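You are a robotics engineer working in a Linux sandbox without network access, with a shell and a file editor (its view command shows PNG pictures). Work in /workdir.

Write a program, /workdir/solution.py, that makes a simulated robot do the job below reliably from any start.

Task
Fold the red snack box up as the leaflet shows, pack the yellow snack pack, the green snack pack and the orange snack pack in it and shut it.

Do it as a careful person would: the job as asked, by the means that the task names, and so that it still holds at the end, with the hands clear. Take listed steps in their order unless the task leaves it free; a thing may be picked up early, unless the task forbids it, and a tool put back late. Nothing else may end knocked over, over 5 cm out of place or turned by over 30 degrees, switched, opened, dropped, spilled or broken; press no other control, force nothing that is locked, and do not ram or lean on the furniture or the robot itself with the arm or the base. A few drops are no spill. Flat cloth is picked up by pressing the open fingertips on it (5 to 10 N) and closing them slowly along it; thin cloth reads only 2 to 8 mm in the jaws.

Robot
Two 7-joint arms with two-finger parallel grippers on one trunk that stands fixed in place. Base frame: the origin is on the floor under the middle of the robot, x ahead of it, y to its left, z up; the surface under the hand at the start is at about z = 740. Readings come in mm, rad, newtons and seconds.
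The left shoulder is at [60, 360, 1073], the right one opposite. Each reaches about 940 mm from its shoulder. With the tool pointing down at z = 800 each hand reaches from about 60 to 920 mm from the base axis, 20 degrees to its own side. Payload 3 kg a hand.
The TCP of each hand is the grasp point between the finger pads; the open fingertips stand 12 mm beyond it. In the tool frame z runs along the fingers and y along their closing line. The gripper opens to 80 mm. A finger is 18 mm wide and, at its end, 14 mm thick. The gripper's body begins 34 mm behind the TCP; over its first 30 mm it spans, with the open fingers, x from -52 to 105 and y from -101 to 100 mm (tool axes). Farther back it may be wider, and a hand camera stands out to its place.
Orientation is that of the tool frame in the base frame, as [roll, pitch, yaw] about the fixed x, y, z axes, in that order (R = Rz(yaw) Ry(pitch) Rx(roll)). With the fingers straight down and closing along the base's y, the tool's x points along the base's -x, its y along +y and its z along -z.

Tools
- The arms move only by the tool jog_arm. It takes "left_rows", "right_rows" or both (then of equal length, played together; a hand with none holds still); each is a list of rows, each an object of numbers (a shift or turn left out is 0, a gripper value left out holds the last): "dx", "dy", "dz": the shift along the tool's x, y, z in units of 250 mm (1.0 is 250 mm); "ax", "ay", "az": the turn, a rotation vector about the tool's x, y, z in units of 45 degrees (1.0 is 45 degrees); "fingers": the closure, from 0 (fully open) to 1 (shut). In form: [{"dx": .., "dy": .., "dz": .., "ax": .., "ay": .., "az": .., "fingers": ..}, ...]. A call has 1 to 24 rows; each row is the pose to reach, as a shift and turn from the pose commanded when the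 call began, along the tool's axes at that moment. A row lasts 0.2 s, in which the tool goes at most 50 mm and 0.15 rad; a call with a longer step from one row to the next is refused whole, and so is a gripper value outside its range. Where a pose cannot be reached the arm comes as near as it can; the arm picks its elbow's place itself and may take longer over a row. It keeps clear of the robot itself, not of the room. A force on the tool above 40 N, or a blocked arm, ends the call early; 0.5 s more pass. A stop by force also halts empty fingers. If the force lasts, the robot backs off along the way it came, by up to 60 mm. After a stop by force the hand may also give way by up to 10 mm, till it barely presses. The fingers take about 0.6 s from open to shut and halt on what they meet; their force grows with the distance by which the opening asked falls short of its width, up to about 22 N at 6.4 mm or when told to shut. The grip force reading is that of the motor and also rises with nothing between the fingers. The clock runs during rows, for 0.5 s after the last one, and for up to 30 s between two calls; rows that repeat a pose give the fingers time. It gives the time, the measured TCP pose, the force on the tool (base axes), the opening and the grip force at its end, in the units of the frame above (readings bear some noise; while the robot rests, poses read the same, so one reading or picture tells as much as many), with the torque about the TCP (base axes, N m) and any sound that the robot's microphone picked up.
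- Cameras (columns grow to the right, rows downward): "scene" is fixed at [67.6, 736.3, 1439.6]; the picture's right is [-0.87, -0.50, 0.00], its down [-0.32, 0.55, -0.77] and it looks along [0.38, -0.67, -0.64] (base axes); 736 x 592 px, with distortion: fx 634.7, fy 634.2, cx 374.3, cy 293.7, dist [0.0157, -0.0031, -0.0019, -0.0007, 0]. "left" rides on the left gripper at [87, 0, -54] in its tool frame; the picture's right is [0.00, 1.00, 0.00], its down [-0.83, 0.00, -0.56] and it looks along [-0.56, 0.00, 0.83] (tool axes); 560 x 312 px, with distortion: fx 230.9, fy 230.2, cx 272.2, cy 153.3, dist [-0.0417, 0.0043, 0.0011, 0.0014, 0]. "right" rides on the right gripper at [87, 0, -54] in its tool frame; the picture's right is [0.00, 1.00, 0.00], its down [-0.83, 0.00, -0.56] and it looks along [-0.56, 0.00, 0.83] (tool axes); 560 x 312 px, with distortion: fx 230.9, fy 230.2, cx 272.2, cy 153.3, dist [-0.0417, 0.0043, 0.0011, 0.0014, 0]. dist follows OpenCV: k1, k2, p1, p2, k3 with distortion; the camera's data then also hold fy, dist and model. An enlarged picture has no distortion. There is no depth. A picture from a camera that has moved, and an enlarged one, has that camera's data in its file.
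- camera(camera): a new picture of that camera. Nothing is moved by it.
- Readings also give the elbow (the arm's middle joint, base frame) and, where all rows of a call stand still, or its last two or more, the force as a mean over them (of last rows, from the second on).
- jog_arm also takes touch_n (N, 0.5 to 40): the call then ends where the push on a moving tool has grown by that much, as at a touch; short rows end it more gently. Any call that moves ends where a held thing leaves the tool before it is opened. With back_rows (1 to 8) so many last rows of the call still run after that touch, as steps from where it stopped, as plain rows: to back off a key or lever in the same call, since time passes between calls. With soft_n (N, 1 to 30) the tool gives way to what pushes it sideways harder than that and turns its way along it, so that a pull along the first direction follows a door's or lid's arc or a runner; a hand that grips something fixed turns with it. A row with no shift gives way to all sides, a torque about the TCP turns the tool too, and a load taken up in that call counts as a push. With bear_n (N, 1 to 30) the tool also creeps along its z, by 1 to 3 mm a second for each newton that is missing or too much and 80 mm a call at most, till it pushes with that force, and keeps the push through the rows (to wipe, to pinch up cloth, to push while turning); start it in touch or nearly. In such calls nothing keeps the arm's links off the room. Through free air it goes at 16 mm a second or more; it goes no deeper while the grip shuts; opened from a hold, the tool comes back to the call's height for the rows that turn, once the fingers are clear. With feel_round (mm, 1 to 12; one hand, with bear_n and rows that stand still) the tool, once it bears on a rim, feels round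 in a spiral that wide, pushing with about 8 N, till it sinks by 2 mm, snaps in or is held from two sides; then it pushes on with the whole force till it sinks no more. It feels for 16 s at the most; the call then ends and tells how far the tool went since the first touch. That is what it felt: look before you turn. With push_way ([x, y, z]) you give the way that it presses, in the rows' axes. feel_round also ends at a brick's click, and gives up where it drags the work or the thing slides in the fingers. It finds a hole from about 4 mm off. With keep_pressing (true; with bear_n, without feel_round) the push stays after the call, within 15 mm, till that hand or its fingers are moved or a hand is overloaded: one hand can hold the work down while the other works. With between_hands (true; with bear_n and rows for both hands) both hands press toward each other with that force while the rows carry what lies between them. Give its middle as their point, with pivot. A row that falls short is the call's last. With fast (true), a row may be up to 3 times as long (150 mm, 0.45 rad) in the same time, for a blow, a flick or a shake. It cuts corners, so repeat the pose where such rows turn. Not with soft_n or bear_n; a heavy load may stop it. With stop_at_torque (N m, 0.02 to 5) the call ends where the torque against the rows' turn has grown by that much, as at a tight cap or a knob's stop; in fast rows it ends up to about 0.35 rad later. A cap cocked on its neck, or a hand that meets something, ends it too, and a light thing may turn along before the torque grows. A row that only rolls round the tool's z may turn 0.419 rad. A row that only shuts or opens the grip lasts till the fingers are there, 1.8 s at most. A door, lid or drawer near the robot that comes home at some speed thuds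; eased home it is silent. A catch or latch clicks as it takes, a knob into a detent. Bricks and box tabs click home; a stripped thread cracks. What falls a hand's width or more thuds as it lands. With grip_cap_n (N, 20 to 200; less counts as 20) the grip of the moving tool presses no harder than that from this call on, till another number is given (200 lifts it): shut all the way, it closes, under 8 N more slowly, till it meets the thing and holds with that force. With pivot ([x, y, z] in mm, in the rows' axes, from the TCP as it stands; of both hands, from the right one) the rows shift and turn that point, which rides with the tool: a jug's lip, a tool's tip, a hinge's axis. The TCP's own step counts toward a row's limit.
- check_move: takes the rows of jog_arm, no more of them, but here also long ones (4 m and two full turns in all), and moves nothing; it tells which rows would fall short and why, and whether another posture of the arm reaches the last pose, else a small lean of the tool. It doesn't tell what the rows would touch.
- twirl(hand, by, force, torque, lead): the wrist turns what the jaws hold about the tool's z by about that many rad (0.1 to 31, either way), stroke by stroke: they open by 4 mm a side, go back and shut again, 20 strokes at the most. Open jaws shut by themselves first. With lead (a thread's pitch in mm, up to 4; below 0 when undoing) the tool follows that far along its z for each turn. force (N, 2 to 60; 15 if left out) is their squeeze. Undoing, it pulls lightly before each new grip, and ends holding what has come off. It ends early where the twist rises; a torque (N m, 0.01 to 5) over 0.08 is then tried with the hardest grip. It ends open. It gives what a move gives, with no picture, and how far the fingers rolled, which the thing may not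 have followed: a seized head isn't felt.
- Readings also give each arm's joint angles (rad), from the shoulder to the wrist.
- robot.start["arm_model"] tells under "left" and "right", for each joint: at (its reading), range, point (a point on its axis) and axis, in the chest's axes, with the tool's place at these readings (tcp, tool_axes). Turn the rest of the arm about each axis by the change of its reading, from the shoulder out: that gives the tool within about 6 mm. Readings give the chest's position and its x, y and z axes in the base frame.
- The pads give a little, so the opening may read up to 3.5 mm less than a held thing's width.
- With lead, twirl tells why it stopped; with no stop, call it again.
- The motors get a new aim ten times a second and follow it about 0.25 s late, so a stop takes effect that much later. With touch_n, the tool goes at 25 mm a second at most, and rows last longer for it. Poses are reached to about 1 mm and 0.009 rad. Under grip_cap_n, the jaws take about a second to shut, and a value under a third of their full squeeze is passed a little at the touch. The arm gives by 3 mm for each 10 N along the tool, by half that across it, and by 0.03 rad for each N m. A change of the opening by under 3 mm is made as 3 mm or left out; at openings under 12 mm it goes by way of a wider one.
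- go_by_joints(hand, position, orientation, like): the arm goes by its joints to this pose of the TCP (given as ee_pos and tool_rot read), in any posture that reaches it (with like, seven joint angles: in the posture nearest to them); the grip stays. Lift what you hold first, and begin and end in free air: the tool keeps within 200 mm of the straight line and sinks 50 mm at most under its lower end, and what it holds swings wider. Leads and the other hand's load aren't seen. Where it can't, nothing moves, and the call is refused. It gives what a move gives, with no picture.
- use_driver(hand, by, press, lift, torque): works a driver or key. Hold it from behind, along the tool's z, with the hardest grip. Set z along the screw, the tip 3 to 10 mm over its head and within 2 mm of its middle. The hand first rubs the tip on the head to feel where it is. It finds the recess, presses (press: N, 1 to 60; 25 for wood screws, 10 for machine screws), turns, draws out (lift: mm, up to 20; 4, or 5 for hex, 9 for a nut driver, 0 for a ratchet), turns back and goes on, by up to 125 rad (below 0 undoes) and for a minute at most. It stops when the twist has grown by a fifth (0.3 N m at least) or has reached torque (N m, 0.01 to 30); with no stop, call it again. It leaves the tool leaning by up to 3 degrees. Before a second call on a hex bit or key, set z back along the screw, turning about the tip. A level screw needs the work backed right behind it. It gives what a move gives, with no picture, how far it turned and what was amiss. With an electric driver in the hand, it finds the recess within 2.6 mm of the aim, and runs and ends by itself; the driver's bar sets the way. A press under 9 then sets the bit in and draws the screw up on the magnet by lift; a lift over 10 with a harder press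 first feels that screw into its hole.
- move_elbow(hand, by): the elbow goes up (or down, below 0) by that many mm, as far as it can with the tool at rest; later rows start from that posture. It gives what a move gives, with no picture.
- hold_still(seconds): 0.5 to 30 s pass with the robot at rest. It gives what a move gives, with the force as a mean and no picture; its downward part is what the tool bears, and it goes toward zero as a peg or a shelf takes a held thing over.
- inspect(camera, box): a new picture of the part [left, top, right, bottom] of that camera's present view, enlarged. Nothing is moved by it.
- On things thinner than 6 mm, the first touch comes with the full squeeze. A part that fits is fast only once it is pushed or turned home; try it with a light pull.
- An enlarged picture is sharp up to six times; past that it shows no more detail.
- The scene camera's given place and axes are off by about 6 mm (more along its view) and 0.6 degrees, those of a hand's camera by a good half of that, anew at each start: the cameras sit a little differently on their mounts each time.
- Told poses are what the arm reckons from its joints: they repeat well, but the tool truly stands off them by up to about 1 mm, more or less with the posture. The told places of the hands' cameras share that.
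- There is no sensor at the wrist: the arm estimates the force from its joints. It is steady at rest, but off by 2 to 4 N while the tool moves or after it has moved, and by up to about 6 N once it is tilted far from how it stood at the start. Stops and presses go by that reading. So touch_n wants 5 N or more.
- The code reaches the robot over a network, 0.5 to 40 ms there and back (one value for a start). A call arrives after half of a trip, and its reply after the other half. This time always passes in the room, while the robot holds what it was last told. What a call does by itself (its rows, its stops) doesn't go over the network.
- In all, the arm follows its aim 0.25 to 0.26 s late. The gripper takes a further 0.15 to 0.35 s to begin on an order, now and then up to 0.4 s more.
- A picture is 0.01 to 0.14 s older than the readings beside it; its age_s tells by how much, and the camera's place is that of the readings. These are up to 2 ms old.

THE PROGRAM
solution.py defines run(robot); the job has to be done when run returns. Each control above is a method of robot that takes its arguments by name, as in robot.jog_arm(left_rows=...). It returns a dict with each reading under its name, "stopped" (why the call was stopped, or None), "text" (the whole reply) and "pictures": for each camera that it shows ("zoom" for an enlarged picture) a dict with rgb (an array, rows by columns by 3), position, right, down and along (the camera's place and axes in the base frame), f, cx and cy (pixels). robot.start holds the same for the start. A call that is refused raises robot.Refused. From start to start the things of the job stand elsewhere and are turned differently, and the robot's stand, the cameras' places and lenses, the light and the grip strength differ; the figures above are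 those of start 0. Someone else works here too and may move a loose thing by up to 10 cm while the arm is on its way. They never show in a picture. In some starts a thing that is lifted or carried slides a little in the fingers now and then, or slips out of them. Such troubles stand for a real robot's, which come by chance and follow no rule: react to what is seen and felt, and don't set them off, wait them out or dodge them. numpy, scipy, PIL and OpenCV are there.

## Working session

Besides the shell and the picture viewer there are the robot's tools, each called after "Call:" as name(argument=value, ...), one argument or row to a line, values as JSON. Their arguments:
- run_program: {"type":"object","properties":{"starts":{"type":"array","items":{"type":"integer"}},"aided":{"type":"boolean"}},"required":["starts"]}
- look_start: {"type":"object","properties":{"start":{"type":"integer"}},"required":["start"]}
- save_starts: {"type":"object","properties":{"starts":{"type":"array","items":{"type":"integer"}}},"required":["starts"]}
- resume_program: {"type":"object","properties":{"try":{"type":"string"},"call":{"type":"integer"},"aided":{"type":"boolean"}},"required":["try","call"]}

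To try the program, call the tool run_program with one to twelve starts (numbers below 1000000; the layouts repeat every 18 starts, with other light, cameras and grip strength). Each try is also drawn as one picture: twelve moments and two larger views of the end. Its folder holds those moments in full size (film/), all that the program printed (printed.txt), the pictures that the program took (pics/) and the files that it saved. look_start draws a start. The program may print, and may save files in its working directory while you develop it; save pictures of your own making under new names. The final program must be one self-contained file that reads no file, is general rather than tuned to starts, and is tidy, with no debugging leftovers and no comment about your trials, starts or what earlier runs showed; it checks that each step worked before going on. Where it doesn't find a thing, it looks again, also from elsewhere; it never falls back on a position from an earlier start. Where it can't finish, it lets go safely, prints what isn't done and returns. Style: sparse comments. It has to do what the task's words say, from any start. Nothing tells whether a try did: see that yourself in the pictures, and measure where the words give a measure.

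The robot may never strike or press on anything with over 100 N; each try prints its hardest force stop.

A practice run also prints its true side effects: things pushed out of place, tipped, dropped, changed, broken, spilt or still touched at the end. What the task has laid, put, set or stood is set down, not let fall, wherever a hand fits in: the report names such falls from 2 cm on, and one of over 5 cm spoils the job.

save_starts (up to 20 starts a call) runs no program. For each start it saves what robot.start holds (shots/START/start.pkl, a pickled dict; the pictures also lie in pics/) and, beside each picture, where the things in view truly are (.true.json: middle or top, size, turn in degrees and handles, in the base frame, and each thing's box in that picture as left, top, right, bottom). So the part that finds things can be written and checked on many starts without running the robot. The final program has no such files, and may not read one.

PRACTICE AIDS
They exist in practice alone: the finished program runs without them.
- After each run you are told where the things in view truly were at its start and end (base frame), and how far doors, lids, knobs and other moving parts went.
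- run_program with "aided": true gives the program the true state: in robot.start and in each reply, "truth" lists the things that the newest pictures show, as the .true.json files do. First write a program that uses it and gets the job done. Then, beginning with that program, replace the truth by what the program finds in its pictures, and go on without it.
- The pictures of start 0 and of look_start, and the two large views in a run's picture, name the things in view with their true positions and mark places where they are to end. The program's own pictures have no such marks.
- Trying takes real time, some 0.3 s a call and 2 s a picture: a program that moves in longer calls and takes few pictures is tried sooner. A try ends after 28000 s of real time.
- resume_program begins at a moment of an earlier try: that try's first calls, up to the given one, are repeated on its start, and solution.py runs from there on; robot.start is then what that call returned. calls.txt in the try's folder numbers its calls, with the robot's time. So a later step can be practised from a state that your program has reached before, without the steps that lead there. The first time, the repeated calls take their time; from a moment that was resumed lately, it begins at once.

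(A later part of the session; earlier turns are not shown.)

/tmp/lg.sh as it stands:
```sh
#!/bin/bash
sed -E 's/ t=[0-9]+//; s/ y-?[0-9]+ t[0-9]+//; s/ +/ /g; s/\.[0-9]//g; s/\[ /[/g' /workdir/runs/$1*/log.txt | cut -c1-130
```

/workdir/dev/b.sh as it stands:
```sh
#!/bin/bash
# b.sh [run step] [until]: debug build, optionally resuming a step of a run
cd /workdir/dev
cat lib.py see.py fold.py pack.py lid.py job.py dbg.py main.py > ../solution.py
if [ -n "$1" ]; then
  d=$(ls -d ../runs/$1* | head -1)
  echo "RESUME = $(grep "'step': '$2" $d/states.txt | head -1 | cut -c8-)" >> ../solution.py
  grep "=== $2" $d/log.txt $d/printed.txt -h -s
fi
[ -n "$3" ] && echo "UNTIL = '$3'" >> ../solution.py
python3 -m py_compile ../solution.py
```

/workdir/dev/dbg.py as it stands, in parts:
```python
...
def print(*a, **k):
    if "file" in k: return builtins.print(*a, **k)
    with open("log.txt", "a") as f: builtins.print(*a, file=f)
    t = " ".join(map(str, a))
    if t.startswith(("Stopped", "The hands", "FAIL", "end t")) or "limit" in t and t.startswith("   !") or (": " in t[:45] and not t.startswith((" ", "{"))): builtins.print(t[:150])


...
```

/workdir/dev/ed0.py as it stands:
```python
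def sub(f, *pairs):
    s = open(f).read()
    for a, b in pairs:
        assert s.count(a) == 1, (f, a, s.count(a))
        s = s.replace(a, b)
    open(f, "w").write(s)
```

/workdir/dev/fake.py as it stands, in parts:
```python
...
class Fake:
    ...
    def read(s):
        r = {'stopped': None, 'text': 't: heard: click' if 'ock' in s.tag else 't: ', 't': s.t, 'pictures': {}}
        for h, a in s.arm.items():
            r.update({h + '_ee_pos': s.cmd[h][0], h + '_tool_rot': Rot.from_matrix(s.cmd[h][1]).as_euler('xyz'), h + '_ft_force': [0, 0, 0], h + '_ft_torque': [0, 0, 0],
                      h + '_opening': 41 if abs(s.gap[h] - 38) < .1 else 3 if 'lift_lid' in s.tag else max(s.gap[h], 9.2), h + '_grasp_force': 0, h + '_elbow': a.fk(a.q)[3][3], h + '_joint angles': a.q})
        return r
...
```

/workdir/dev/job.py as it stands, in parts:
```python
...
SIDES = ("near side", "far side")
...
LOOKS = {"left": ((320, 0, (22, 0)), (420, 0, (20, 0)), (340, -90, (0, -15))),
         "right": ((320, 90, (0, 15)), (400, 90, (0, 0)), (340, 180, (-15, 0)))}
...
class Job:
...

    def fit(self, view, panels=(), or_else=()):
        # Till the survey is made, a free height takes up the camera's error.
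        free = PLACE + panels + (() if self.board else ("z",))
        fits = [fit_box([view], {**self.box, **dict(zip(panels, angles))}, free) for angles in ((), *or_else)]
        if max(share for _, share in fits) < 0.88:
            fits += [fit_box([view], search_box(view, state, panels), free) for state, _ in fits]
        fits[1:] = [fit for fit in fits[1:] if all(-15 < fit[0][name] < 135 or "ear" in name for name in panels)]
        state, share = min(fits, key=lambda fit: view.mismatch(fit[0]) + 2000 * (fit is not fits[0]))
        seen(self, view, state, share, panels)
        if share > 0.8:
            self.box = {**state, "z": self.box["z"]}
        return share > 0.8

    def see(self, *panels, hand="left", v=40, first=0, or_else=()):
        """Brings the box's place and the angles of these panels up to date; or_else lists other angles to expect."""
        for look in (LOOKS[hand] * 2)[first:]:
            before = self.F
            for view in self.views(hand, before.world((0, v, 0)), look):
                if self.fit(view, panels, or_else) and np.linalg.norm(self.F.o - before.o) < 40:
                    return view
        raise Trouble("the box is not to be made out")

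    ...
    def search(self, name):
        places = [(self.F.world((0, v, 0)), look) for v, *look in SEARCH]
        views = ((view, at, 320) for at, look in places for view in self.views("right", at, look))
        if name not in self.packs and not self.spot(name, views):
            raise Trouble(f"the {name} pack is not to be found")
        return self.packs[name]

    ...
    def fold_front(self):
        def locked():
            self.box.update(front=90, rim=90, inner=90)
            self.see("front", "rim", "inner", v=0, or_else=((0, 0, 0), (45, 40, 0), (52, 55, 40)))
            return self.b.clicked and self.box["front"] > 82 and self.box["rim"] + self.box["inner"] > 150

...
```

View /tmp/m.png

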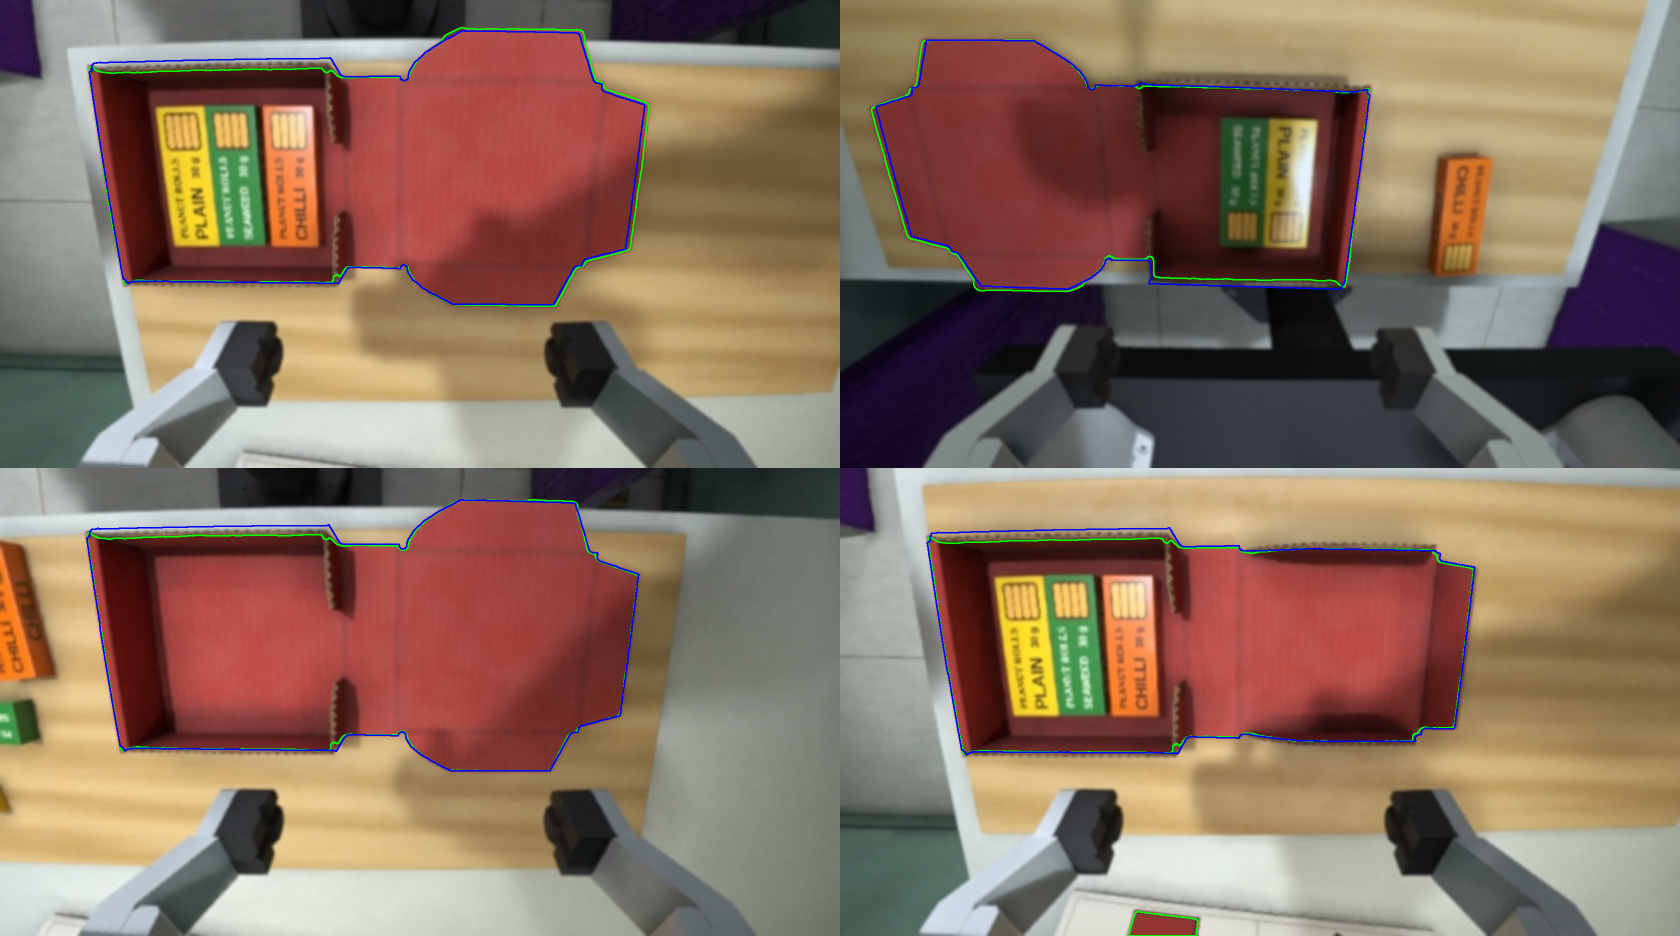

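```bash
cd /workdir/dev && python3 - <<'E'
from ed0 import sub
sub('job.py',
("""    def fit(self, view, panels=(), or_else=()):
""","""    def fit(self, view, panels=(), or_else=(), enough=0.8):
"""),
("""        if share > 0.8:
            self.box = {**state, "z": self.box["z"]}
        return share > 0.8
""","""        if share > enough:
            self.box = {**state, "z": self.box["z"], **{name: min(state.get(name, 0), 96) for name in SIDES}}
        return share > enough
"""),
("""        for look in (LOOKS[hand] * 2)[first:]:
""","""        for k, look in enumerate((LOOKS[hand] * 3)[first:first + 6]):
"""),
("""if self.fit(view, panels, or_else) and""","""if self.fit(view, panels, or_else, 0.8 - 0.035 * k) and"""),
("""            self.box.update(front=90, rim=90, inner=90)
""","""            self.box.update(dict.fromkeys(("front", "rim", "inner") + SIDES * self.b.clicked, 90))
"""),
)
E
for r in 100_start6 100_start14 100_start8; do echo $r; /tmp/lg.sh $r | sed -n '/=== fold the wings/,/=== shut/p' | grep -E "^(in|up|out|top|held|rest|fold|stand|crease|fail)" | cut -c1-100; done
```

```text
100_start6
in z0=-3 [-36 9 -3] F[-9 -2. 3] gap 0/26N box 470,-80,754 BW=-0 LID=0
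up [-23 8 24] F[-11 -2 0] gap 0/26N box 472,-81,754 nW=43
out box 472,-81,754 nW=17
top [31 10 12] F[-0 -1 8. ] gap 0/26N box 472,-81,753 nW=159
held [31 10 12] F[-0 -2 7] gap 0/25N box 472,-81,753 
rest box 472,-81,754 nW=92
in z0=-0 [-39 7 1] F[13. 1 -1] gap 0/26N box 471,-80,754 fW=4
up [-23 7 30] F[10 3 1] gap 0/25N box 471,-79,754 fW=52
out box 471,-79,754 fW=22
stand the far wing up: FZ fold_lengthwise:616 fold_panel:596 row 39/41
fail call 463 box 471,-79,753 fW=161
in z0=-0 [-39 8 0] F[0 12 -1] gap 0/25N box 471,-79,753 fW=90
up [-23 8 30] F[-0 9 5] gap 0/26N box 471,-80,753 FL=51
out box 471,-80,753 FL=22
top [18 8 25] F[0 5 -0] gap 0/25N box 472,-79,753 FL=128
held [18 8 25] F[1 5 -0] gap 0/26N box 472,-79,753 
rest box 472,-79,753 FL=73
100_start14
stand the near wing up: FZ fold_panel:588 touch:192 row 4/10
fail call 384 box 378,-80,754 BW=-0 LID=0
in z0=-3 [-37. 9. -2] F[-9 -1 -1] gap 0/23N box 379,-81,754 
up [-23 8 25. ] F[-12 -1 -1] gap 0/23N box 381,-81,754 nW=42
out box 381,-81,754 nW=17
top [31 9 12] F[-1 0 5] gap 0/23N box 381,-81,753 nW=160
held [30 9 12] F[-1 0 5] gap 0/23N box 381,-81,753 
rest box 381,-81,754 nW=93
in z0=0 [-38 7 0] F[10 0 -1. ] gap 0/22N box 380,-80,754 fW=2
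up [-23 7 30] F[9 1 2] gap 0/22N box 380,-80,754 fW=50
out box 380,-80,754 fW=21
top [28 8 12] F[1 0 13] gap 0/22N box 380,-79,753 fW=162
held [28 8 12] F[1 0 12] gap 0/22N box 380,-79,753 
rest box 380,-79,754 fW=94
in z0=-0 [-40 9. -0] F[1 15. 2] gap 0/0N box 380,-79,753 
up [-22 8 31] F[-2 10 8] gap 0/0N box 380,-79,753 FL=54
out box 380,-79,753 FL=23
top [19 9. 24] F[0 2 -0] gap 0/0N box 380,-79,753 FL=133
held [19 9 24] F[1 2 -0] gap 0/0N box 380,-79,753 
rest box 381,-79,753 FL=76
100_start8
in z0=-3 [-37 9 -1] F[-9. -1 -1] gap 0/29N box 419,-80,754 BW=-0
up [-23 9. 26] F[-10 -2 1] gap 0/29N box 420,-80,754 nW=45
out box 420,-80,754 nW=18
top [31 9 13] F[3 -1 4] gap 0/29N box 420,-81,753 nW=160
held [31 9 13] F[3 -1. 4] gap 0/28N box 420,-81,753 
rest box 420,-81,754 nW=93
in z0=0 [-39 8 1] F[10 -1 -1] gap 0/27N box 420,-80,754 fW=3
up [-24. 7 30] F[9 0 1] gap 0/28N box 420,-79,754 fW=50
out box 420,-79,754 fW=22
stand the far wing up: FZ fold_lengthwise:616 fold_panel:596 row 6/41
fail call 532 box 420,-79,754 fW=68
in z0=0 [-37 8 1] F[5 -1 1] gap 0/29N box 420,-78,754 fW=37
up [-20. 8 28. ] F[4. 0 -3] gap 0/28N box 420,-78,754 fW=61
out box 420,-78,754 fW=34
top [28 9 12] F[1 2. 11] gap 0/29N box 419,-77,753 fW=164
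held [28 9 12. ] F[1 2 11] gap 0/28N box 419,-77,753 
rest box 419,-77,754 fW=96
in z0=0 [-39 9 0. ] F[0. 12 0] gap 0/20N box 420,-77,753 
up [-22 9 31] F[-1 9 7. ] gap 0/19N box 420,-77,753 FL=54
out box 420,-77,753 FL=23
top [18 9 25] F[0 4 2. ] gap 0/19N box 420,-77,753 FL=130
held [19. 9 25] F[0 4 1] gap 0/20N box 420,-77,753 
rest box 420,-77,753 FL=74
```

```bash
cd /workdir/dev && sed -i 's/^SEED, GAP, P_FAULT = .*/SEED, GAP, P_FAULT = 3, 70, 0.05/' fz.py && ./b.sh && cat fz.py >> ../solution.py && python3 -c "import ast;ast.parse(open('../solution.py').read())"
```

```text
(no output)
```

Call:
run_program(
  starts=[8,11,1,16],
  aided=true,
)

```text
start 8: the program ran to its end; ended at 1252 s after 601 calls; force stops 1, the hardest at 66 N; side effects: none; picture: runs/101_start8/film.png
truly, at the start (base frame, mm): red snack box middle [486.0, 159.0, 753.0], turned 0.0 degrees; yellow snack pack middle [577.0, -191.0, 762.0], turned 99.0 degrees; red snack box inside top [486.0, 161.0, 755.0], turned 0.0 degrees; green snack pack middle [487.0, -134.0, 762.0], turned -92.0 degrees; orange snack pack middle [386.0, -69.0, 762.0], turned -175.0 degrees; red snack box right back ear middle [597.0, 275.0, 753.0], turned to 0.0 degrees (shut 90.0, open 0.0); red snack box back wall middle [486.0, 275.0, 753.0], turned to -0.0 degrees (shut 90.0, open 0.0); red snack box right side middle [597.0, 159.0, 753.0], turned to 0.0 degrees (shut 90.0, open 0.0); red snack box right lid wing middle [587.0, 390.0, 753.0], turned to 0.0 degrees (shut 90.0, open 0.0); order box board middle [486.0, 166.0, 746.0], turned -90.0 degrees; red snack box lid middle [486.0, 386.0, 753.0], turned to 0.0 degrees (shut 90.0, open 0.0); red snack box left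 back ear middle [375.0, 275.0, 753.0], turned to 0.0 degrees (shut 90.0, open 0.0); red snack box inner wall middle [487.0, -13.0, 753.0], turned to 0.0 degrees (shut 90.0, open 0.0); red snack box right front ear middle [597.0, 42.0, 753.0], turned to -0.0 degrees (shut 90.0, open 0.0); red snack box left lid wing middle [385.0, 389.0, 753.0], turned to 0.0 degrees (shut 90.0, open 0.0); red snack box left side middle [375.0, 159.0, 753.0], turned to 0.0 degrees (shut 90.0, open 0.0)
truly, at the end (base frame, mm): red snack box middle [420.0, -78.0, 753.0], turned 0.0 degrees; red snack box inside top [420.0, -76.0, 755.0], turned 0.0 degrees; red snack box wall top middle [421.0, -167.0, 803.0], turned to 86.1 degrees (shut 90.0, open 0.0); red snack box front wall middle [421.0, -170.0, 778.0], turned to 89.4 degrees (shut 90.0, open 0.0); red snack box inner wall middle [421.0, -163.0, 779.0], turned to 93.0 degrees (shut 90.0, open 0.0); red snack box lid flap middle [421.0, -158.0, 779.0], turned to 86.1 degrees (shut 90.0, open 0.0); red snack box lid middle [420.0, -71.0, 801.0], turned to 93.6 degrees (shut 90.0, open 0.0); red snack box right side middle [507.0, -77.0, 778.0], turned to 90.4 degrees (shut 90.0, open 0.0); red snack box right lid wing middle [501.0, -73.0, 782.0], turned to 94.1 degrees (shut 90.0, open 0.0); red snack box left lid wing middle [339.0, -74.0, 782.0], turned to 92.6 degrees (shut 90.0, open 0.0); red snack box left side middle [334.0, -79.0, 778.0], turned to 91.4 degrees (shut 90.0, open 0.0); order box board middle [487.0, 166.0, 746.0], turned -90.0 degrees; red snack box back wall middle [420.0, 15.0, 778.0], turned to 87.5 degrees (shut 90.0, open 0.0)
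truly, parts that move: red snack box right back ear turns from 90 (shut) to 0 (open) degrees: 0 at the start, -60 to 153 on the way, 89.5 at the end; red snack box back wall turns from 90 (shut) to 0 (open) degrees: -0 at the start, -0.3 to 90.5 on the way, 87.5 at the end; red snack box right side turns from 90 (shut) to 0 (open) degrees: 0 at the start, 0 to 155.1 on the way, 90.4 at the end; red snack box right lid wing turns from 90 (shut) to 0 (open) degrees: 0 at the start, 0 to 162.2 on the way, 94.1 at the end; red snack box lid turns from 90 (shut) to 0 (open) degrees: 0 at the start, -3.3 to 93.6 on the way, 93.6 at the end; red snack box left back ear turns from 90 (shut) to 0 (open) degrees: 0 at the start, -70.9 to 153.7 on the way, 89.5 at the end; red snack box inner wall turns from 90 (shut) to 0 (open) degrees: 0 at the start, 0 to 100 on the way, 93 at the end; red snack box right front ear turns from 90 (shut) to 0 (open) degrees: -0 at the start, -52.3 to 153.3 on the way, 89.6 at the end
turn the ears in: FZ fold_ears:657 fold_ear:633 row 7/27
lock the front wall: FZ fold_front:724 tuck_front:697 row 1/3
lay the lid open: FZ lay_open:909 free_front:754 row 1/5
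pack the green pack: FZ carry_pack:822 grip:183 row 2/3
stand the near wing up: FZ land:538 touch:192 row 3/16
stand the far wing up: FZ fold_lengthwise:616 fold_panel:593 row 11/11
   ! t=1079.9 stopped in row 9 (left hand): the force on the tool passed its limit at 66 N  L[ 0.2 -0.9  0.2] R[ 1.4  1.  -1.9]
shut the lid: FZ free_front:753 grip:183 row 3/3
end t=1252 box 420,-78,753 y0 t0 nS=91 fS=90 nFE=90 fFE=90 FW=89 WT=86 IW=93 LID=94 nW=93 fW=94 FL=86 bw~88

start 11: the program ran to its end; ended at 1127 s after 550 calls; force stops 1, the hardest at 76 N; side effects: none; picture: runs/101_start11/film.png
truly, at the start (base frame, mm): red snack box middle [445.0, 163.0, 753.0], turned 0.0 degrees; yellow snack pack middle [532.0, -175.0, 762.0], turned 108.0 degrees; red snack box inside top [445.0, 165.0, 755.0], turned 0.0 degrees; green snack pack middle [445.0, -130.0, 762.0], turned -92.0 degrees; orange snack pack middle [339.0, -179.0, 762.0], turned 33.0 degrees; red snack box back wall middle [445.0, 280.0, 753.0], turned to -0.0 degrees (shut 90.0, open 0.0); order box board middle [445.0, 170.0, 746.0], turned -90.0 degrees; red snack box right back ear middle [556.0, 279.0, 753.0], turned to 0.0 degrees (shut 90.0, open 0.0); red snack box right side middle [556.0, 164.0, 753.0], turned to 0.0 degrees (shut 90.0, open 0.0); red snack box left back ear middle [334.0, 279.0, 753.0], turned to 0.0 degrees (shut 90.0, open 0.0); red snack box left side middle [334.0, 163.0, 753.0], turned to 0.0 degrees (shut 90.0, open 0.0); red snack box lid middle [445.0, 391.0, 753.0], turned to 0.0 degrees (shut 90.0, open 0.0); red snack box front wall middle [445.0, 47.0, 753.0], turned to -0.0 degrees (shut 90.0, open 0.0); red snack box right lid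 wing middle [546.0, 394.0, 753.0], turned to 0.0 degrees (shut 90.0, open 0.0); red snack box right front ear middle [556.0, 46.0, 753.0], turned to -0.0 degrees (shut 90.0, open 0.0); red snack box wall top middle [445.0, 19.0, 753.0], turned to -0.0 degrees (shut 90.0, open 0.0)
truly, at the end (base frame, mm): red snack box middle [452.0, -79.0, 753.0], turned -1.0 degrees; red snack box inside top [452.0, -77.0, 755.0], turned -1.0 degrees; red snack box wall top middle [450.0, -168.0, 803.0], turned to 84.0 degrees (shut 90.0, open 0.0); red snack box front wall middle [450.0, -171.0, 778.0], turned to 89.4 degrees (shut 90.0, open 0.0); red snack box inner wall middle [450.0, -164.0, 779.0], turned to 95.1 degrees (shut 90.0, open 0.0); red snack box lid flap middle [450.0, -159.0, 776.0], turned to 85.5 degrees (shut 90.0, open 0.0); red snack box lid middle [452.0, -72.0, 799.0], turned to 94.3 degrees (shut 90.0, open 0.0); red snack box left side middle [366.0, -78.0, 778.0], turned to 91.4 degrees (shut 90.0, open 0.0); red snack box left lid wing middle [370.0, -73.0, 780.0], turned to 90.3 degrees (shut 90.0, open 0.0); red snack box right side middle [538.0, -81.0, 778.0], turned to 90.3 degrees (shut 90.0, open 0.0); red snack box right lid wing middle [532.0, -76.0, 780.0], turned to 95.5 degrees (shut 90.0, open 0.0); order box board middle [445.0, 170.0, 746.0], turned -90.0 degrees; red snack box left back ear middle [395.0, 10.0, 777.0], turned to 89.5 degrees (shut 90.0, open 0.0); red snack box back wall middle [453.0, 13.0, 778.0], turned to 87.7 degrees (shut 90.0, open 0.0)
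truly, parts that move: red snack box back wall turns from 90 (shut) to 0 (open) degrees: -0 at the start, -0.5 to 90.5 on the way, 87.7 at the end; red snack box right back ear turns from 90 (shut) to 0 (open) degrees: 0 at the start, -60 to 153.5 on the way, 89.5 at the end; red snack box right side turns from 90 (shut) to 0 (open) degrees: 0 at the start, 0 to 155.1 on the way, 90.3 at the end; red snack box left back ear turns from 90 (shut) to 0 (open) degrees: 0 at the start, -72.3 to 153.4 on the way, 89.5 at the end; red snack box left side turns from 90 (shut) to 0 (open) degrees: 0 at the start, 0 to 159 on the way, 91.4 at the end; red snack box lid turns from 90 (shut) to 0 (open) degrees: 0 at the start, -1.5 to 94.3 on the way, 94.3 at the end; red snack box front wall turns from 90 (shut) to 0 (open) degrees: -0 at the start, -0.9 to 90.5 on the way, 89.4 at the end; red snack box right lid wing turns from 90 (shut) to 0 (open) degrees: 0 at the start, 0 to 165.1 on the way, 95.5 at the end
stand the near side up: FZ hold:544 land:537 row 4/4
stand the far side up: FZ fold_lengthwise:616 fold_panel:593 row 7/11
   ! t=164.6 stopped in row 3 (right hand): the force on the tool passed its limit at 76 N  L[0.2 0.4 1.1] R[0.7 1.2 1.8]
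turn the ears in: FZ land:538 touch:192 row 2/16
turn the ears in: FZ fold_ears:657 fold_ear:633 row 7/27
draw the tray into reach: FZ pinch_front:748 grip:183 row 2/3
crease the flap: FZ crease_flap:741 fold_panel:587 row 3/4
end t=1126 box 452,-79,753 y-1 t0 nS=91 fS=90 nFE=90 fFE=90 FW=89 WT=84 IW=95 LID=94 nW=90 fW=96 FL=86 bw~88

start 1: the program ran to its end; ended at 1122 s after 539 calls; force stops 0; side effects: none; picture: runs/101_start1/film.png
truly, at the start (base frame, mm): red snack box middle [436.0, 122.0, 753.0], turned 0.0 degrees; yellow snack pack middle [596.0, -211.0, 762.0], turned 39.0 degrees; red snack box inside top [436.0, 123.0, 755.0], turned 0.0 degrees; green snack pack middle [434.0, -172.0, 762.0], turned -92.0 degrees; orange snack pack middle [322.0, -156.0, 762.0], turned -100.0 degrees; red snack box right back ear middle [548.0, 237.0, 753.0], turned to 0.0 degrees (shut 90.0, open 0.0); red snack box back wall middle [437.0, 238.0, 753.0], turned to -0.0 degrees (shut 90.0, open 0.0); red snack box right side middle [547.0, 121.0, 753.0], turned to 0.0 degrees (shut 90.0, open 0.0); order box board middle [436.0, 128.0, 746.0], turned -90.0 degrees; red snack box right lid wing middle [539.0, 351.0, 753.0], turned to 0.0 degrees (shut 90.0, open 0.0); red snack box lid middle [438.0, 349.0, 753.0], turned to 0.0 degrees (shut 90.0, open 0.0); red snack box left back ear middle [326.0, 238.0, 753.0], turned to 0.0 degrees (shut 90.0, open 0.0); red snack box left side middle [325.0, 123.0, 753.0], turned to 0.0 degrees (shut 90.0, open 0.0); red snack box right front ear middle [546.0, 3.0, 753.0], turned to -0.0 degrees (shut 90.0, open 0.0); red snack box front wall middle [435.0, 5.0, 753.0], turned to -0.0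 degrees (shut 90.0, open 0.0); red snack box left lid wing middle [337.0, 353.0, 753.0], turned to 0.0 degrees (shut 90.0, open 0.0)
truly, at the end (base frame, mm): red snack box middle [446.0, -82.0, 753.0], turned -1.0 degrees; red snack box inside top [446.0, -81.0, 755.0], turned -1.0 degrees; red snack box wall top middle [445.0, -171.0, 803.0], turned to 84.3 degrees (shut 90.0, open 0.0); red snack box front wall middle [445.0, -174.0, 778.0], turned to 89.4 degrees (shut 90.0, open 0.0); red snack box inner wall middle [445.0, -167.0, 779.0], turned to 94.8 degrees (shut 90.0, open 0.0); red snack box lid flap middle [445.0, -163.0, 777.0], turned to 86.5 degrees (shut 90.0, open 0.0); red snack box lid middle [446.0, -76.0, 800.0], turned to 93.4 degrees (shut 90.0, open 0.0); red snack box left side middle [360.0, -81.0, 778.0], turned to 91.4 degrees (shut 90.0, open 0.0); red snack box left lid wing middle [364.0, -78.0, 780.0], turned to 92.2 degrees (shut 90.0, open 0.0); red snack box right lid wing middle [526.0, -80.0, 780.0], turned to 95.5 degrees (shut 90.0, open 0.0); red snack box right side middle [532.0, -83.0, 778.0], turned to 90.5 degrees (shut 90.0, open 0.0); red snack box back wall middle [447.0, 10.0, 778.0], turned to 88.5 degrees (shut 90.0, open 0.0); red snack box left back ear middle [388.0, 7.0, 777.0], turned to 89.5 degrees (shut 90.0, open 0.0)
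truly, parts that move: red snack box right back ear turns from 90 (shut) to 0 (open) degrees: 0 at the start, -60 to 152.2 on the way, 89.5 at the end; red snack box back wall turns from 90 (shut) to 0 (open) degrees: -0 at the start, -0.9 to 90.5 on the way, 88.5 at the end; red snack box right side turns from 90 (shut) to 0 (open) degrees: 0 at the start, 0 to 155.1 on the way, 90.5 at the end; red snack box right lid wing turns from 90 (shut) to 0 (open) degrees: 0 at the start, 0 to 164.8 on the way, 95.5 at the end; red snack box lid turns from 90 (shut) to 0 (open) degrees: 0 at the start, -3.3 to 93.4 on the way, 93.4 at the end; red snack box left back ear turns from 90 (shut) to 0 (open) degrees: 0 at the start, -72.3 to 152.9 on the way, 89.5 at the end; red snack box left side turns from 90 (shut) to 0 (open) degrees: 0 at the start, 0 to 159 on the way, 91.4 at the end; red snack box right front ear turns from 90 (shut) to 0 (open) degrees: -0 at the start, -52.6 to 152.9 on the way, 89.6 at the end
stand the near side up: FZ hold:545 bear:195 row 1/5
stand the far side up: FZ fold_lengthwise:616 fold_panel:600 row 9/13
turn the ears in: FZ fold_ears:657 fold_ear:637 row 1/2
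lock the front wall: FZ fold_front:723 roll_front:673 row 11/11
pack the green pack: FZ fetch:1235 grip_pack:788 row 3/12
stand the near wing up: FZ fold_lengthwise:616 fold_panel:595 row 6/11
crease the flap: FZ crease_flap:741 fold_panel:602 row 10/13
end t=1122 box 446,-82,753 y-1 t0 nS=91 fS=90 nFE=90 fFE=90 FW=89 WT=84 IW=95 LID=93 nW=92 fW=96 FL=86 bw~88

start 16: the program ran to its end; ended at 1300 s after 649 calls; force stops 1, the hardest at 53 N; side effects: none; picture: runs/101_start16/film.png
truly, at the start (base frame, mm): red snack box middle [445.0, 113.0, 753.0], turned 0.0 degrees; yellow snack pack middle [574.0, -183.0, 762.0], turned -148.0 degrees; red snack box inside top [445.0, 115.0, 755.0], turned 0.0 degrees; green snack pack middle [445.0, -180.0, 762.0], turned -92.0 degrees; orange snack pack middle [353.0, -150.0, 762.0], turned -53.0 degrees; red snack box right back ear middle [556.0, 229.0, 753.0], turned to 0.0 degrees (shut 90.0, open 0.0); red snack box right lid wing middle [546.0, 344.0, 753.0], turned to 0.0 degrees (shut 90.0, open 0.0); red snack box inner wall middle [445.0, -58.0, 753.0], turned to 0.0 degrees (shut 90.0, open 0.0); red snack box right front ear middle [556.0, -4.0, 753.0], turned to -0.0 degrees (shut 90.0, open 0.0); order box leaflet middle [762.0, 83.0, 873.0], turned -87.0 degrees; red snack box wall top middle [445.0, -31.0, 753.0], turned to -0.0 degrees (shut 90.0, open 0.0); red snack box lid middle [445.0, 341.0, 753.0], turned to 0.0 degrees (shut 90.0, open 0.0); red snack box back wall middle [445.0, 230.0, 753.0], turned to -0.0 degrees (shut 90.0, open 0.0); red snack box right side middle [556.0, 114.0, 753.0], turned to 0.0 degrees (shut 90.0, open 0.0); red snack box front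 wall middle [445.0, -3.0, 753.0], turned to -0.0 degrees (shut 90.0, open 0.0); red snack box lid flap middle [445.0, 447.0, 753.0], turned to 0.0 degrees (shut 90.0, open 0.0)
truly, at the end (base frame, mm): red snack box middle [454.0, -84.0, 753.0], turned 0.0 degrees; red snack box inside top [454.0, -82.0, 755.0], turned 0.0 degrees; red snack box wall top middle [454.0, -172.0, 803.0], turned to 86.8 degrees (shut 90.0, open 0.0); red snack box front wall middle [454.0, -176.0, 778.0], turned to 89.4 degrees (shut 90.0, open 0.0); red snack box inner wall middle [454.0, -168.0, 779.0], turned to 92.3 degrees (shut 90.0, open 0.0); red snack box lid flap middle [454.0, -164.0, 779.0], turned to 86.1 degrees (shut 90.0, open 0.0); red snack box lid middle [454.0, -77.0, 801.0], turned to 93.6 degrees (shut 90.0, open 0.0); red snack box left side middle [368.0, -83.0, 778.0], turned to 91.4 degrees (shut 90.0, open 0.0); red snack box left lid wing middle [373.0, -79.0, 782.0], turned to 92.0 degrees (shut 90.0, open 0.0); red snack box right lid wing middle [535.0, -80.0, 782.0], turned to 94.6 degrees (shut 90.0, open 0.0); red snack box right side middle [541.0, -84.0, 778.0], turned to 90.4 degrees (shut 90.0, open 0.0); red snack box left back ear middle [396.0, 5.0, 777.0], turned to 89.5 degrees (shut 90.0, open 0.0); red snack box back wall middle [454.0, 9.0, 778.0], turned to 87.5 degrees (shut 90.0, open 0.0)
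truly, parts that move: red snack box right back ear turns from 90 (shut) to 0 (open) degrees: 0 at the start, -59.6 to 153.2 on the way, 89.5 at the end; red snack box right lid wing turns from 90 (shut) to 0 (open) degrees: 0 at the start, 0 to 163.3 on the way, 94.6 at the end; red snack box inner wall turns from 90 (shut) to 0 (open) degrees: 0 at the start, -0.8 to 99.6 on the way, 92.3 at the end; red snack box right front ear turns from 90 (shut) to 0 (open) degrees: -0 at the start, -52.1 to 152.7 on the way, 89.6 at the end; red snack box wall top turns from 90 (shut) to 0 (open) degrees: -0 at the start, -0.1 to 98.7 on the way, 86.8 at the end; red snack box lid turns from 90 (shut) to 0 (open) degrees: 0 at the start, -1.8 to 93.6 on the way, 93.6 at the end; red snack box back wall turns from 90 (shut) to 0 (open) degrees: -0 at the start, -0.6 to 90.5 on the way, 87.5 at the end; red snack box right side turns from 90 (shut) to 0 (open) degrees: 0 at the start, 0 to 155 on the way, 90.4 at the end
stand the near side up: FZ fold_lengthwise:616 fold_panel:593 row 10/11
   ! t=96.0 stopped in row 4 (left hand): the force on the tool passed its limit at 53 N  L[-1.2 -1.2 -1.5] R[-0.1 -0.3  0.4]
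stand the far side up: FZ fold_lengthwise:616 fold_panel:595 row 2/11
turn the ears in: FZ fold_ear:632 grip:183 row 2/3
lock the front wall: FZ hold:545 bear:195 row 4/5
lock the front wall: FZ fold_front:724 tuck_front:697 row 1/3
fold the back wall: FZ fold_back:1269 fold_back:887 row 2/8
pack the yellow pack: FZ fetch:1235 grip_pack:787 row 4/4
push the orange pack home: FZ stow:1258 push_pack:834 row 4/5
stand the far wing up: FZ fold_lengthwise:616 fold_panel:587 row 5/6
shut the lid: FZ crease_back:947 free_front:754 row 1/5
end t=1300 box 454,-84,753 y0 t0 nS=91 fS=90 nFE=90 fFE=90 FW=89 WT=87 IW=92 LID=94 nW=92 fW=95 FL=86 bw~88
```

```bash
cd /workdir/dev && for r in 101_start8 101_start11 101_start16; do echo "--- $r"; grep -B7 -A4 "passed its limit" ../runs/$r/log.txt | cut -c1-170; done; grep -n -B4 -A3 "limit" ../runs/101_start11/calls.txt | cut -c1-220 | head -20
```

```text
--- 101_start8
up t=1030 [-20.6   8.9  27.7] F[ 3.7  0.8 -2.8] gap 0.0/24N box 421,-80,754 y0 t0 fS=90 fW=60
out t=1032 box 421,-80,754 y0 t0 fW=27
53 t=1035 [-20.    8.9  22.9] F[ 3.7 -0.2 -4.3] gap 0.0/23N box 421,-79,754 y0 t0 fW=54
top t=1044 [28.   9.5 12.3] F[-0.3  1.9 12.6] gap 0.0/23N box 421,-79,753 y0 t0 fW=161
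held t=1048 [28.   9.5 12. ] F[-0.2  1.8 12.5] gap 0.0/23N box 421,-79,753 y0 t0 
rest t=1051 box 421,-79,754 y0 t0 fW=94
SEE#54 l share 0.89 at 423.7 -79.5 0.1 err 2.7 -0.5 0.1 fW=101(94)
   ! t=1079.9 stopped in row 9 (left hand): the force on the tool passed its limit at 66 N  L[ 0.2 -0.9  0.2] R[ 1.4  1.  -1.9]
in z0=-0.3 t=1083 [-39.9   9.3  -0.2] F[ 1.4 14.9 -0.3] gap 0.0/0N box 421,-79,753 y0 t0 
up t=1086 [-23.3   9.4  31. ] F[-0.2 10.5  6.8] gap 0.0/0N box 421,-79,753 y0 t0 FL=53
out t=1087 box 421,-79,753 y0 t0 FL=23
53 t=1090 [-20.    8.6  23.7] F[ 0.9  1.6 -2. ] gap 0.0/0N box 422,-79,753 y0 t0 FL=58
--- 101_start11
top t=118 [39.1 10.3 16.3] F[-1.4 -3.6 16.3] gap 0.0/29N box 399,175,753 y-1 t0 nS=159 nFE=-71 nBE=-71
held t=122 [39.1 10.4 16.2] F[-1.3 -3.5 16. ] gap 0.0/29N box 399,175,753 y-1 t0 
rest t=125 box 399,175,753 y-1 t0 nS=92 nFE=-38 nBE=-39
SEE#14 l share 0.95 at 398.2 175.8 -0.7 err 0.2 0.8 0.3 nS=92(92) nFE=-37(-38) nBE=12(-39)
in z0=-0.3 t=160 [-47.6   8.9   0.4] F[ 7.7 -0.3 -0.8] gap 0.0/31N box 398,176,753 y-1 t0 
stand the far side up: FZ fold_lengthwise:616 fold_panel:593 row 7/11
fail call 84 t=162 box 397,177,756 y-1 t1 fS=23
   ! t=164.6 stopped in row 3 (right hand): the force on the tool passed its limit at 76 N  L[0.2 0.4 1.1] R[0.7 1.2 1.8]
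SEE#15 l share 0.92 at 397.8 177.5 -0.7 err -0.2 0.5 0.3 fS=42(7) fFE=-7(-0) fBE=-8(-0)
in z0=-0.3 t=199 [-47.1   8.2   1.1] F[ 5.2 -2.2 -0.6] gap 0.0/31N box 398,178,753 y-1 t0 fS=8
up t=202 [-26.3   7.6  35.6] F[ 4.5 -0.3 -1.9] gap 0.0/30N box 398,178,753 y-1 t0 fS=58
out t=203 box 398,178,753 y-1 t0 fS=25
--- 101_start16
SEE#11 l share 1.00 at 397.3 129.6 -0.5 err 1.3 -0.4 0.5 
dragged t=68 [395.8 166.1 755.4] F[ 4.8  0.5 13.8] gap 80.0/0N box 397,134,753 y0 t0 
SEE#12 l share 1.00 at 396.0 134.7 -0.4 err 1.0 -0.3 -0.4 
=== fold the sides call 45 t=72
in z0=-5.0 t=91 [-47.9   7.7  -5.3] F[-5.6 -1.8  3.7] gap 0.0/23N box 396,135,753 y0 t0 
stand the near side up: FZ fold_lengthwise:616 fold_panel:593 row 10/11
fail call 54 t=93 box 399,135,753 y0 t0 nS=39
   ! t=96.0 stopped in row 4 (left hand): the force on the tool passed its limit at 53 N  L[-1.2 -1.2 -1.5] R[-0.1 -0.3  0.4]
   ! t=99.9 right hand out of reach, approached as far as the arm can: row 3 (row 3: the arm would meet the other arm; short by 17.0 mm and 0.0 rad)
   ! t=99.9 right off by [  0.1  -0.4 -17. ] F [ 0.3 -0.1  0. ]
   ! t=100.6 right hand out of reach, approached as far as the arm can: row 1 (row 1: the arm would meet the other arm; short by 19.0 mm and 0.0 rad)
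   ! t=100.6 right off by [-20.   60.1 -40.1] F [ 0.3 -0.1  0.1]
```

```bash
cd /workdir/runs && for d in 0[6-9]*_start* 10*_start*; do [ -f $d/log.txt ] && grep -B1 "passed its limit" $d/log.txt | grep -v "^--" | paste - - | sed -E "s/^([a-z0-9 ]+).* ! t=([0-9]+).*row ([0-9]+) \((.....).* at ([0-9]+) N.*/$d after '\1' row \3 \4 \5N/" ; done | cut -c1-100
```

```text
063_start6 after 'offset 0 72' row 12 right 40N
SEE#10 l share 1.00 at 444.9 163.4 0.1 err -0.1 0.4 0.1 	   ! t=50.7 stopped in row 10 (left hand): 
draw the blank clear: stopped in row 10 (left hand): the force on the tool passed its limit at 40 N 
063_start7 after '  ' row 9 left  45N
064_start1 after 'offset 0 72' row 12 right 40N
064_start11 after 'offset 0 72' row 12 right 40N
=== lock the front wall call 144 t=308	   ! t=325.1 stopped in row 7 (right hand): the force on the 
lock the front wall: stopped in row 7 (right hand): the force on the tool passed its limit at 40 N (
064_start12 after '  ' row 1 left  40N
=== fold the sides call 37 t=56	   ! t=75.5 stopped in row 6 (left hand): the force on the tool pass
stand the near side up: stopped in row 6 (left hand): the force on the tool passed its limit at 40 N
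073_start109 after 'down9 t' row 3 left  40N
073_start109 after '  ' row 2 left  40N
073_start111 after 'out t' row 11 left  40N
SEE#10 l share 1.00 at 430.4 201.0 -0.1 err -1.6 -1.0 -0.1 	   ! t=47.8 stopped in row 2 (left hand)
draw the blank clear: stopped in row 2 (left hand): the force on the tool passed its limit at 40 N (
SEE#41 l share 1.00 at 376.1 -78.4 0.6 err 0.1 -1.4 -0.4 fW=98(96)	   ! t=824.5 stopped in row 8 (le
083_start15 after 'dragged t' row 2 left  40N
draw the blank clear: stopped in row 2 (left hand): the force on the tool passed its limit at 40 N (
SEE#12 l share 0.89 at 425.1 233.0 -3.1 err 0.1 0.0 -0.1 nS=91(90) nFE=-35(-36) nBE=14(-36)	   ! t=1
SEE#34 l share 0.99 at 364.5 -55.7 0.0 err -0.5 -1.7 0.0 fW=97(96)	   ! t=797.9 stopped in row 8 (le
SEE#12 l share 0.95 at 576.5 152.4 -1.6 err 0.5 0.4 0.4 nS=92(91) nFE=-36(-37) nBE=13(-37)	   ! t=13
095_start127 after '  ' row 2 left  78N
FAIL call 29 t=368 box 398,104,754 y-3 t0 	   ! t=369.2 stopped in row 3 (left hand): the force on t
099_start13 after 'down26 t' row 3 right 48N
lock the front wall: stopped in row 3 (right hand): the force on the tool passed its limit at 48 N (
099_start13 after '  ' row 3 right 46N
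099_start13 after 'down26 t' row 3 right 55N
lock the front wall: stopped in row 3 (right hand): the force on the tool passed its limit at 55 N (
099_start6 after 'in z0' row 9 right 40N
SEE#41 l share 1.00 at 379.5 -80.3 -0.1 err -0.5 -1.3 -0.1 fW=96(94)	   ! t=936.1 stopped in row 9 (
100_start8 after 'fail call 532 t' row 3 right 48N
101_start11 after 'fail call 84 t' row 3 right 76N
101_start16 after 'fail call 54 t' row 4 left  53N
SEE#54 l share 0.89 at 423.7 -79.5 0.1 err 2.7 -0.5 0.1 fW=101(94)	   ! t=1079.9 stopped in row 9 (l
```

```bash
cd /workdir/dev && cat > v21.py <<'E'
import re,glob,collections,numpy as np
D=collections.defaultdict(list)
for d in sorted(glob.glob('../runs/*/log.txt')):
    if int(d[8:11])<63: continue
    stage=''; L=open(d).read().split('\n')
    for i,l in enumerate(L):
        if l.startswith('==='): stage=l[4:l.find(' call')]
        if l.startswith('in z0'):
            z0=float(l.split()[1][3:]); nxt=' '.join(L[i+1:i+3])
            m=re.findall(r'(nS|fS|nW|fW|FL|FW)=(\d+)',L[i+1])
            if not m: continue
            k,a=m[-1] if 'front' not in stage else m[0]
            p=re.findall(r'\[([^\]]*)\]',l); z=float(p[0].split()[2]); f=[float(x) for x in p[1].split()]
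            D[k].append((z0,z-z0,np.hypot(*f[:2]),f[2],int(a),'limit' in L[i-1],int(re.search(r'box (\d+)',l)[1])))
np.set_printoptions(precision=1,suppress=True,linewidth=200)
for k,v in D.items():
    v=np.array(v,float); print(k,len(v),'spikes',v[:,5].sum()); print('  z0',np.sort(v[:,0])); print('  dz',np.percentile(v[:,1],[0,50,100]),'F',np.percentile(v[:,2],[0,50,100]),'up',np.percentile(v[:,4],[0,10,50,100]))
E
python3 v21.py
```

```text
nS 47 spikes 0.0
  z0 [-5.9 -5.5 -5.5 -5.4 -5.2 -5.2 -5.1 -5.1 -5.  -4.9 -4.9 -4.8 -4.7 -4.7 -4.7 -4.6 -4.6 -4.5 -4.5 -4.5 -4.5 -4.4 -4.4 -4.3 -4.3 -4.3 -4.2 -4.2 -4.1 -4.1 -4.1 -4.  -4.  -3.9 -3.9 -3.9 -3.8 -3.7 -3.7
 -3.5 -3.3 -3.2 -2.8 -2.8 -2.7 -2.6 -2.2]
  dz [-1.7  0.   2.3] F [ 2.5  6.5 12.8] up [45. 46. 47. 57.]
fS 45 spikes 2.0
  z0 [-0.6 -0.6 -0.5 -0.3 -0.3 -0.3 -0.3 -0.3 -0.3 -0.2 -0.2 -0.2 -0.2 -0.2 -0.2 -0.1 -0.1 -0.1 -0.1 -0.1  0.   0.  -0.   0.   0.  -0.   0.   0.1  0.1  0.1  0.1  0.1  0.1  0.1  0.2  0.2  0.2  0.2  0.2
  0.2  0.2  0.2  0.2  0.4  0.5]
  dz [0.3 1.  2.1] F [ 1.8  8.6 12. ] up [51. 51. 52. 58.]
FW 59 spikes 0.0
  z0 [-0.7 -0.5 -0.5 -0.3 -0.3 -0.3 -0.2 -0.2 -0.2 -0.2 -0.2 -0.2 -0.2 -0.2 -0.1 -0.1 -0.1 -0.1 -0.1 -0.1 -0.1 -0.1 -0.  -0.  -0.  -0.   0.   0.1  0.1  0.1  0.1  0.2  0.2  0.2  0.2  0.3  0.3  0.3  0.3
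  0.3  0.3  0.3  0.3  0.3  0.3  0.4  0.4  0.4  0.4  0.4  0.5  0.5  0.5  0.5  0.5  0.7  0.7  0.7  0.7]
  dz [-0.4  0.1  2.1] F [ 1.7  9.8 14. ] up [10. 16. 17. 52.]
nW 32 spikes 0.0
  z0 [-5.5 -4.8 -4.6 -4.4 -4.3 -4.2 -4.2 -4.2 -4.1 -4.1 -4.1 -4.1 -4.1 -4.1 -4.  -3.9 -3.9 -3.9 -3.8 -3.6 -3.6 -3.5 -3.4 -3.3 -3.2 -3.1 -2.9 -2.8 -2.7 -2.7 -2.7 -2.7]
  dz [-1.7  0.4  1.9] F [ 4.3  9.1 13.3] up [38. 42. 44. 57.]
fW 32 spikes 0.0
  z0 [-0.8 -0.3 -0.3 -0.3 -0.2 -0.2 -0.2 -0.1 -0.1 -0.1 -0.1 -0.1 -0.1 -0.   0.   0.   0.   0.   0.1  0.1  0.1  0.1  0.2  0.2  0.2  0.2  0.2  0.2  0.3  0.3  0.3  0.4]
  dz [0.5 0.9 2.1] F [ 5.8 10.9 14.5] up [48. 49. 50. 61.]
FL 31 spikes 4.0
  z0 [-0.5 -0.3 -0.3 -0.3 -0.2 -0.2 -0.2 -0.2 -0.1 -0.1 -0.1 -0.1 -0.1 -0.1 -0.1  0.  -0.  -0.   0.  -0.   0.  -0.   0.1  0.1  0.1  0.1  0.1  0.2  0.2  0.2  0.4]
  dz [-0.4  0.   0.5] F [10.5 14.6 20.7] up [50. 51. 52. 54.]
```

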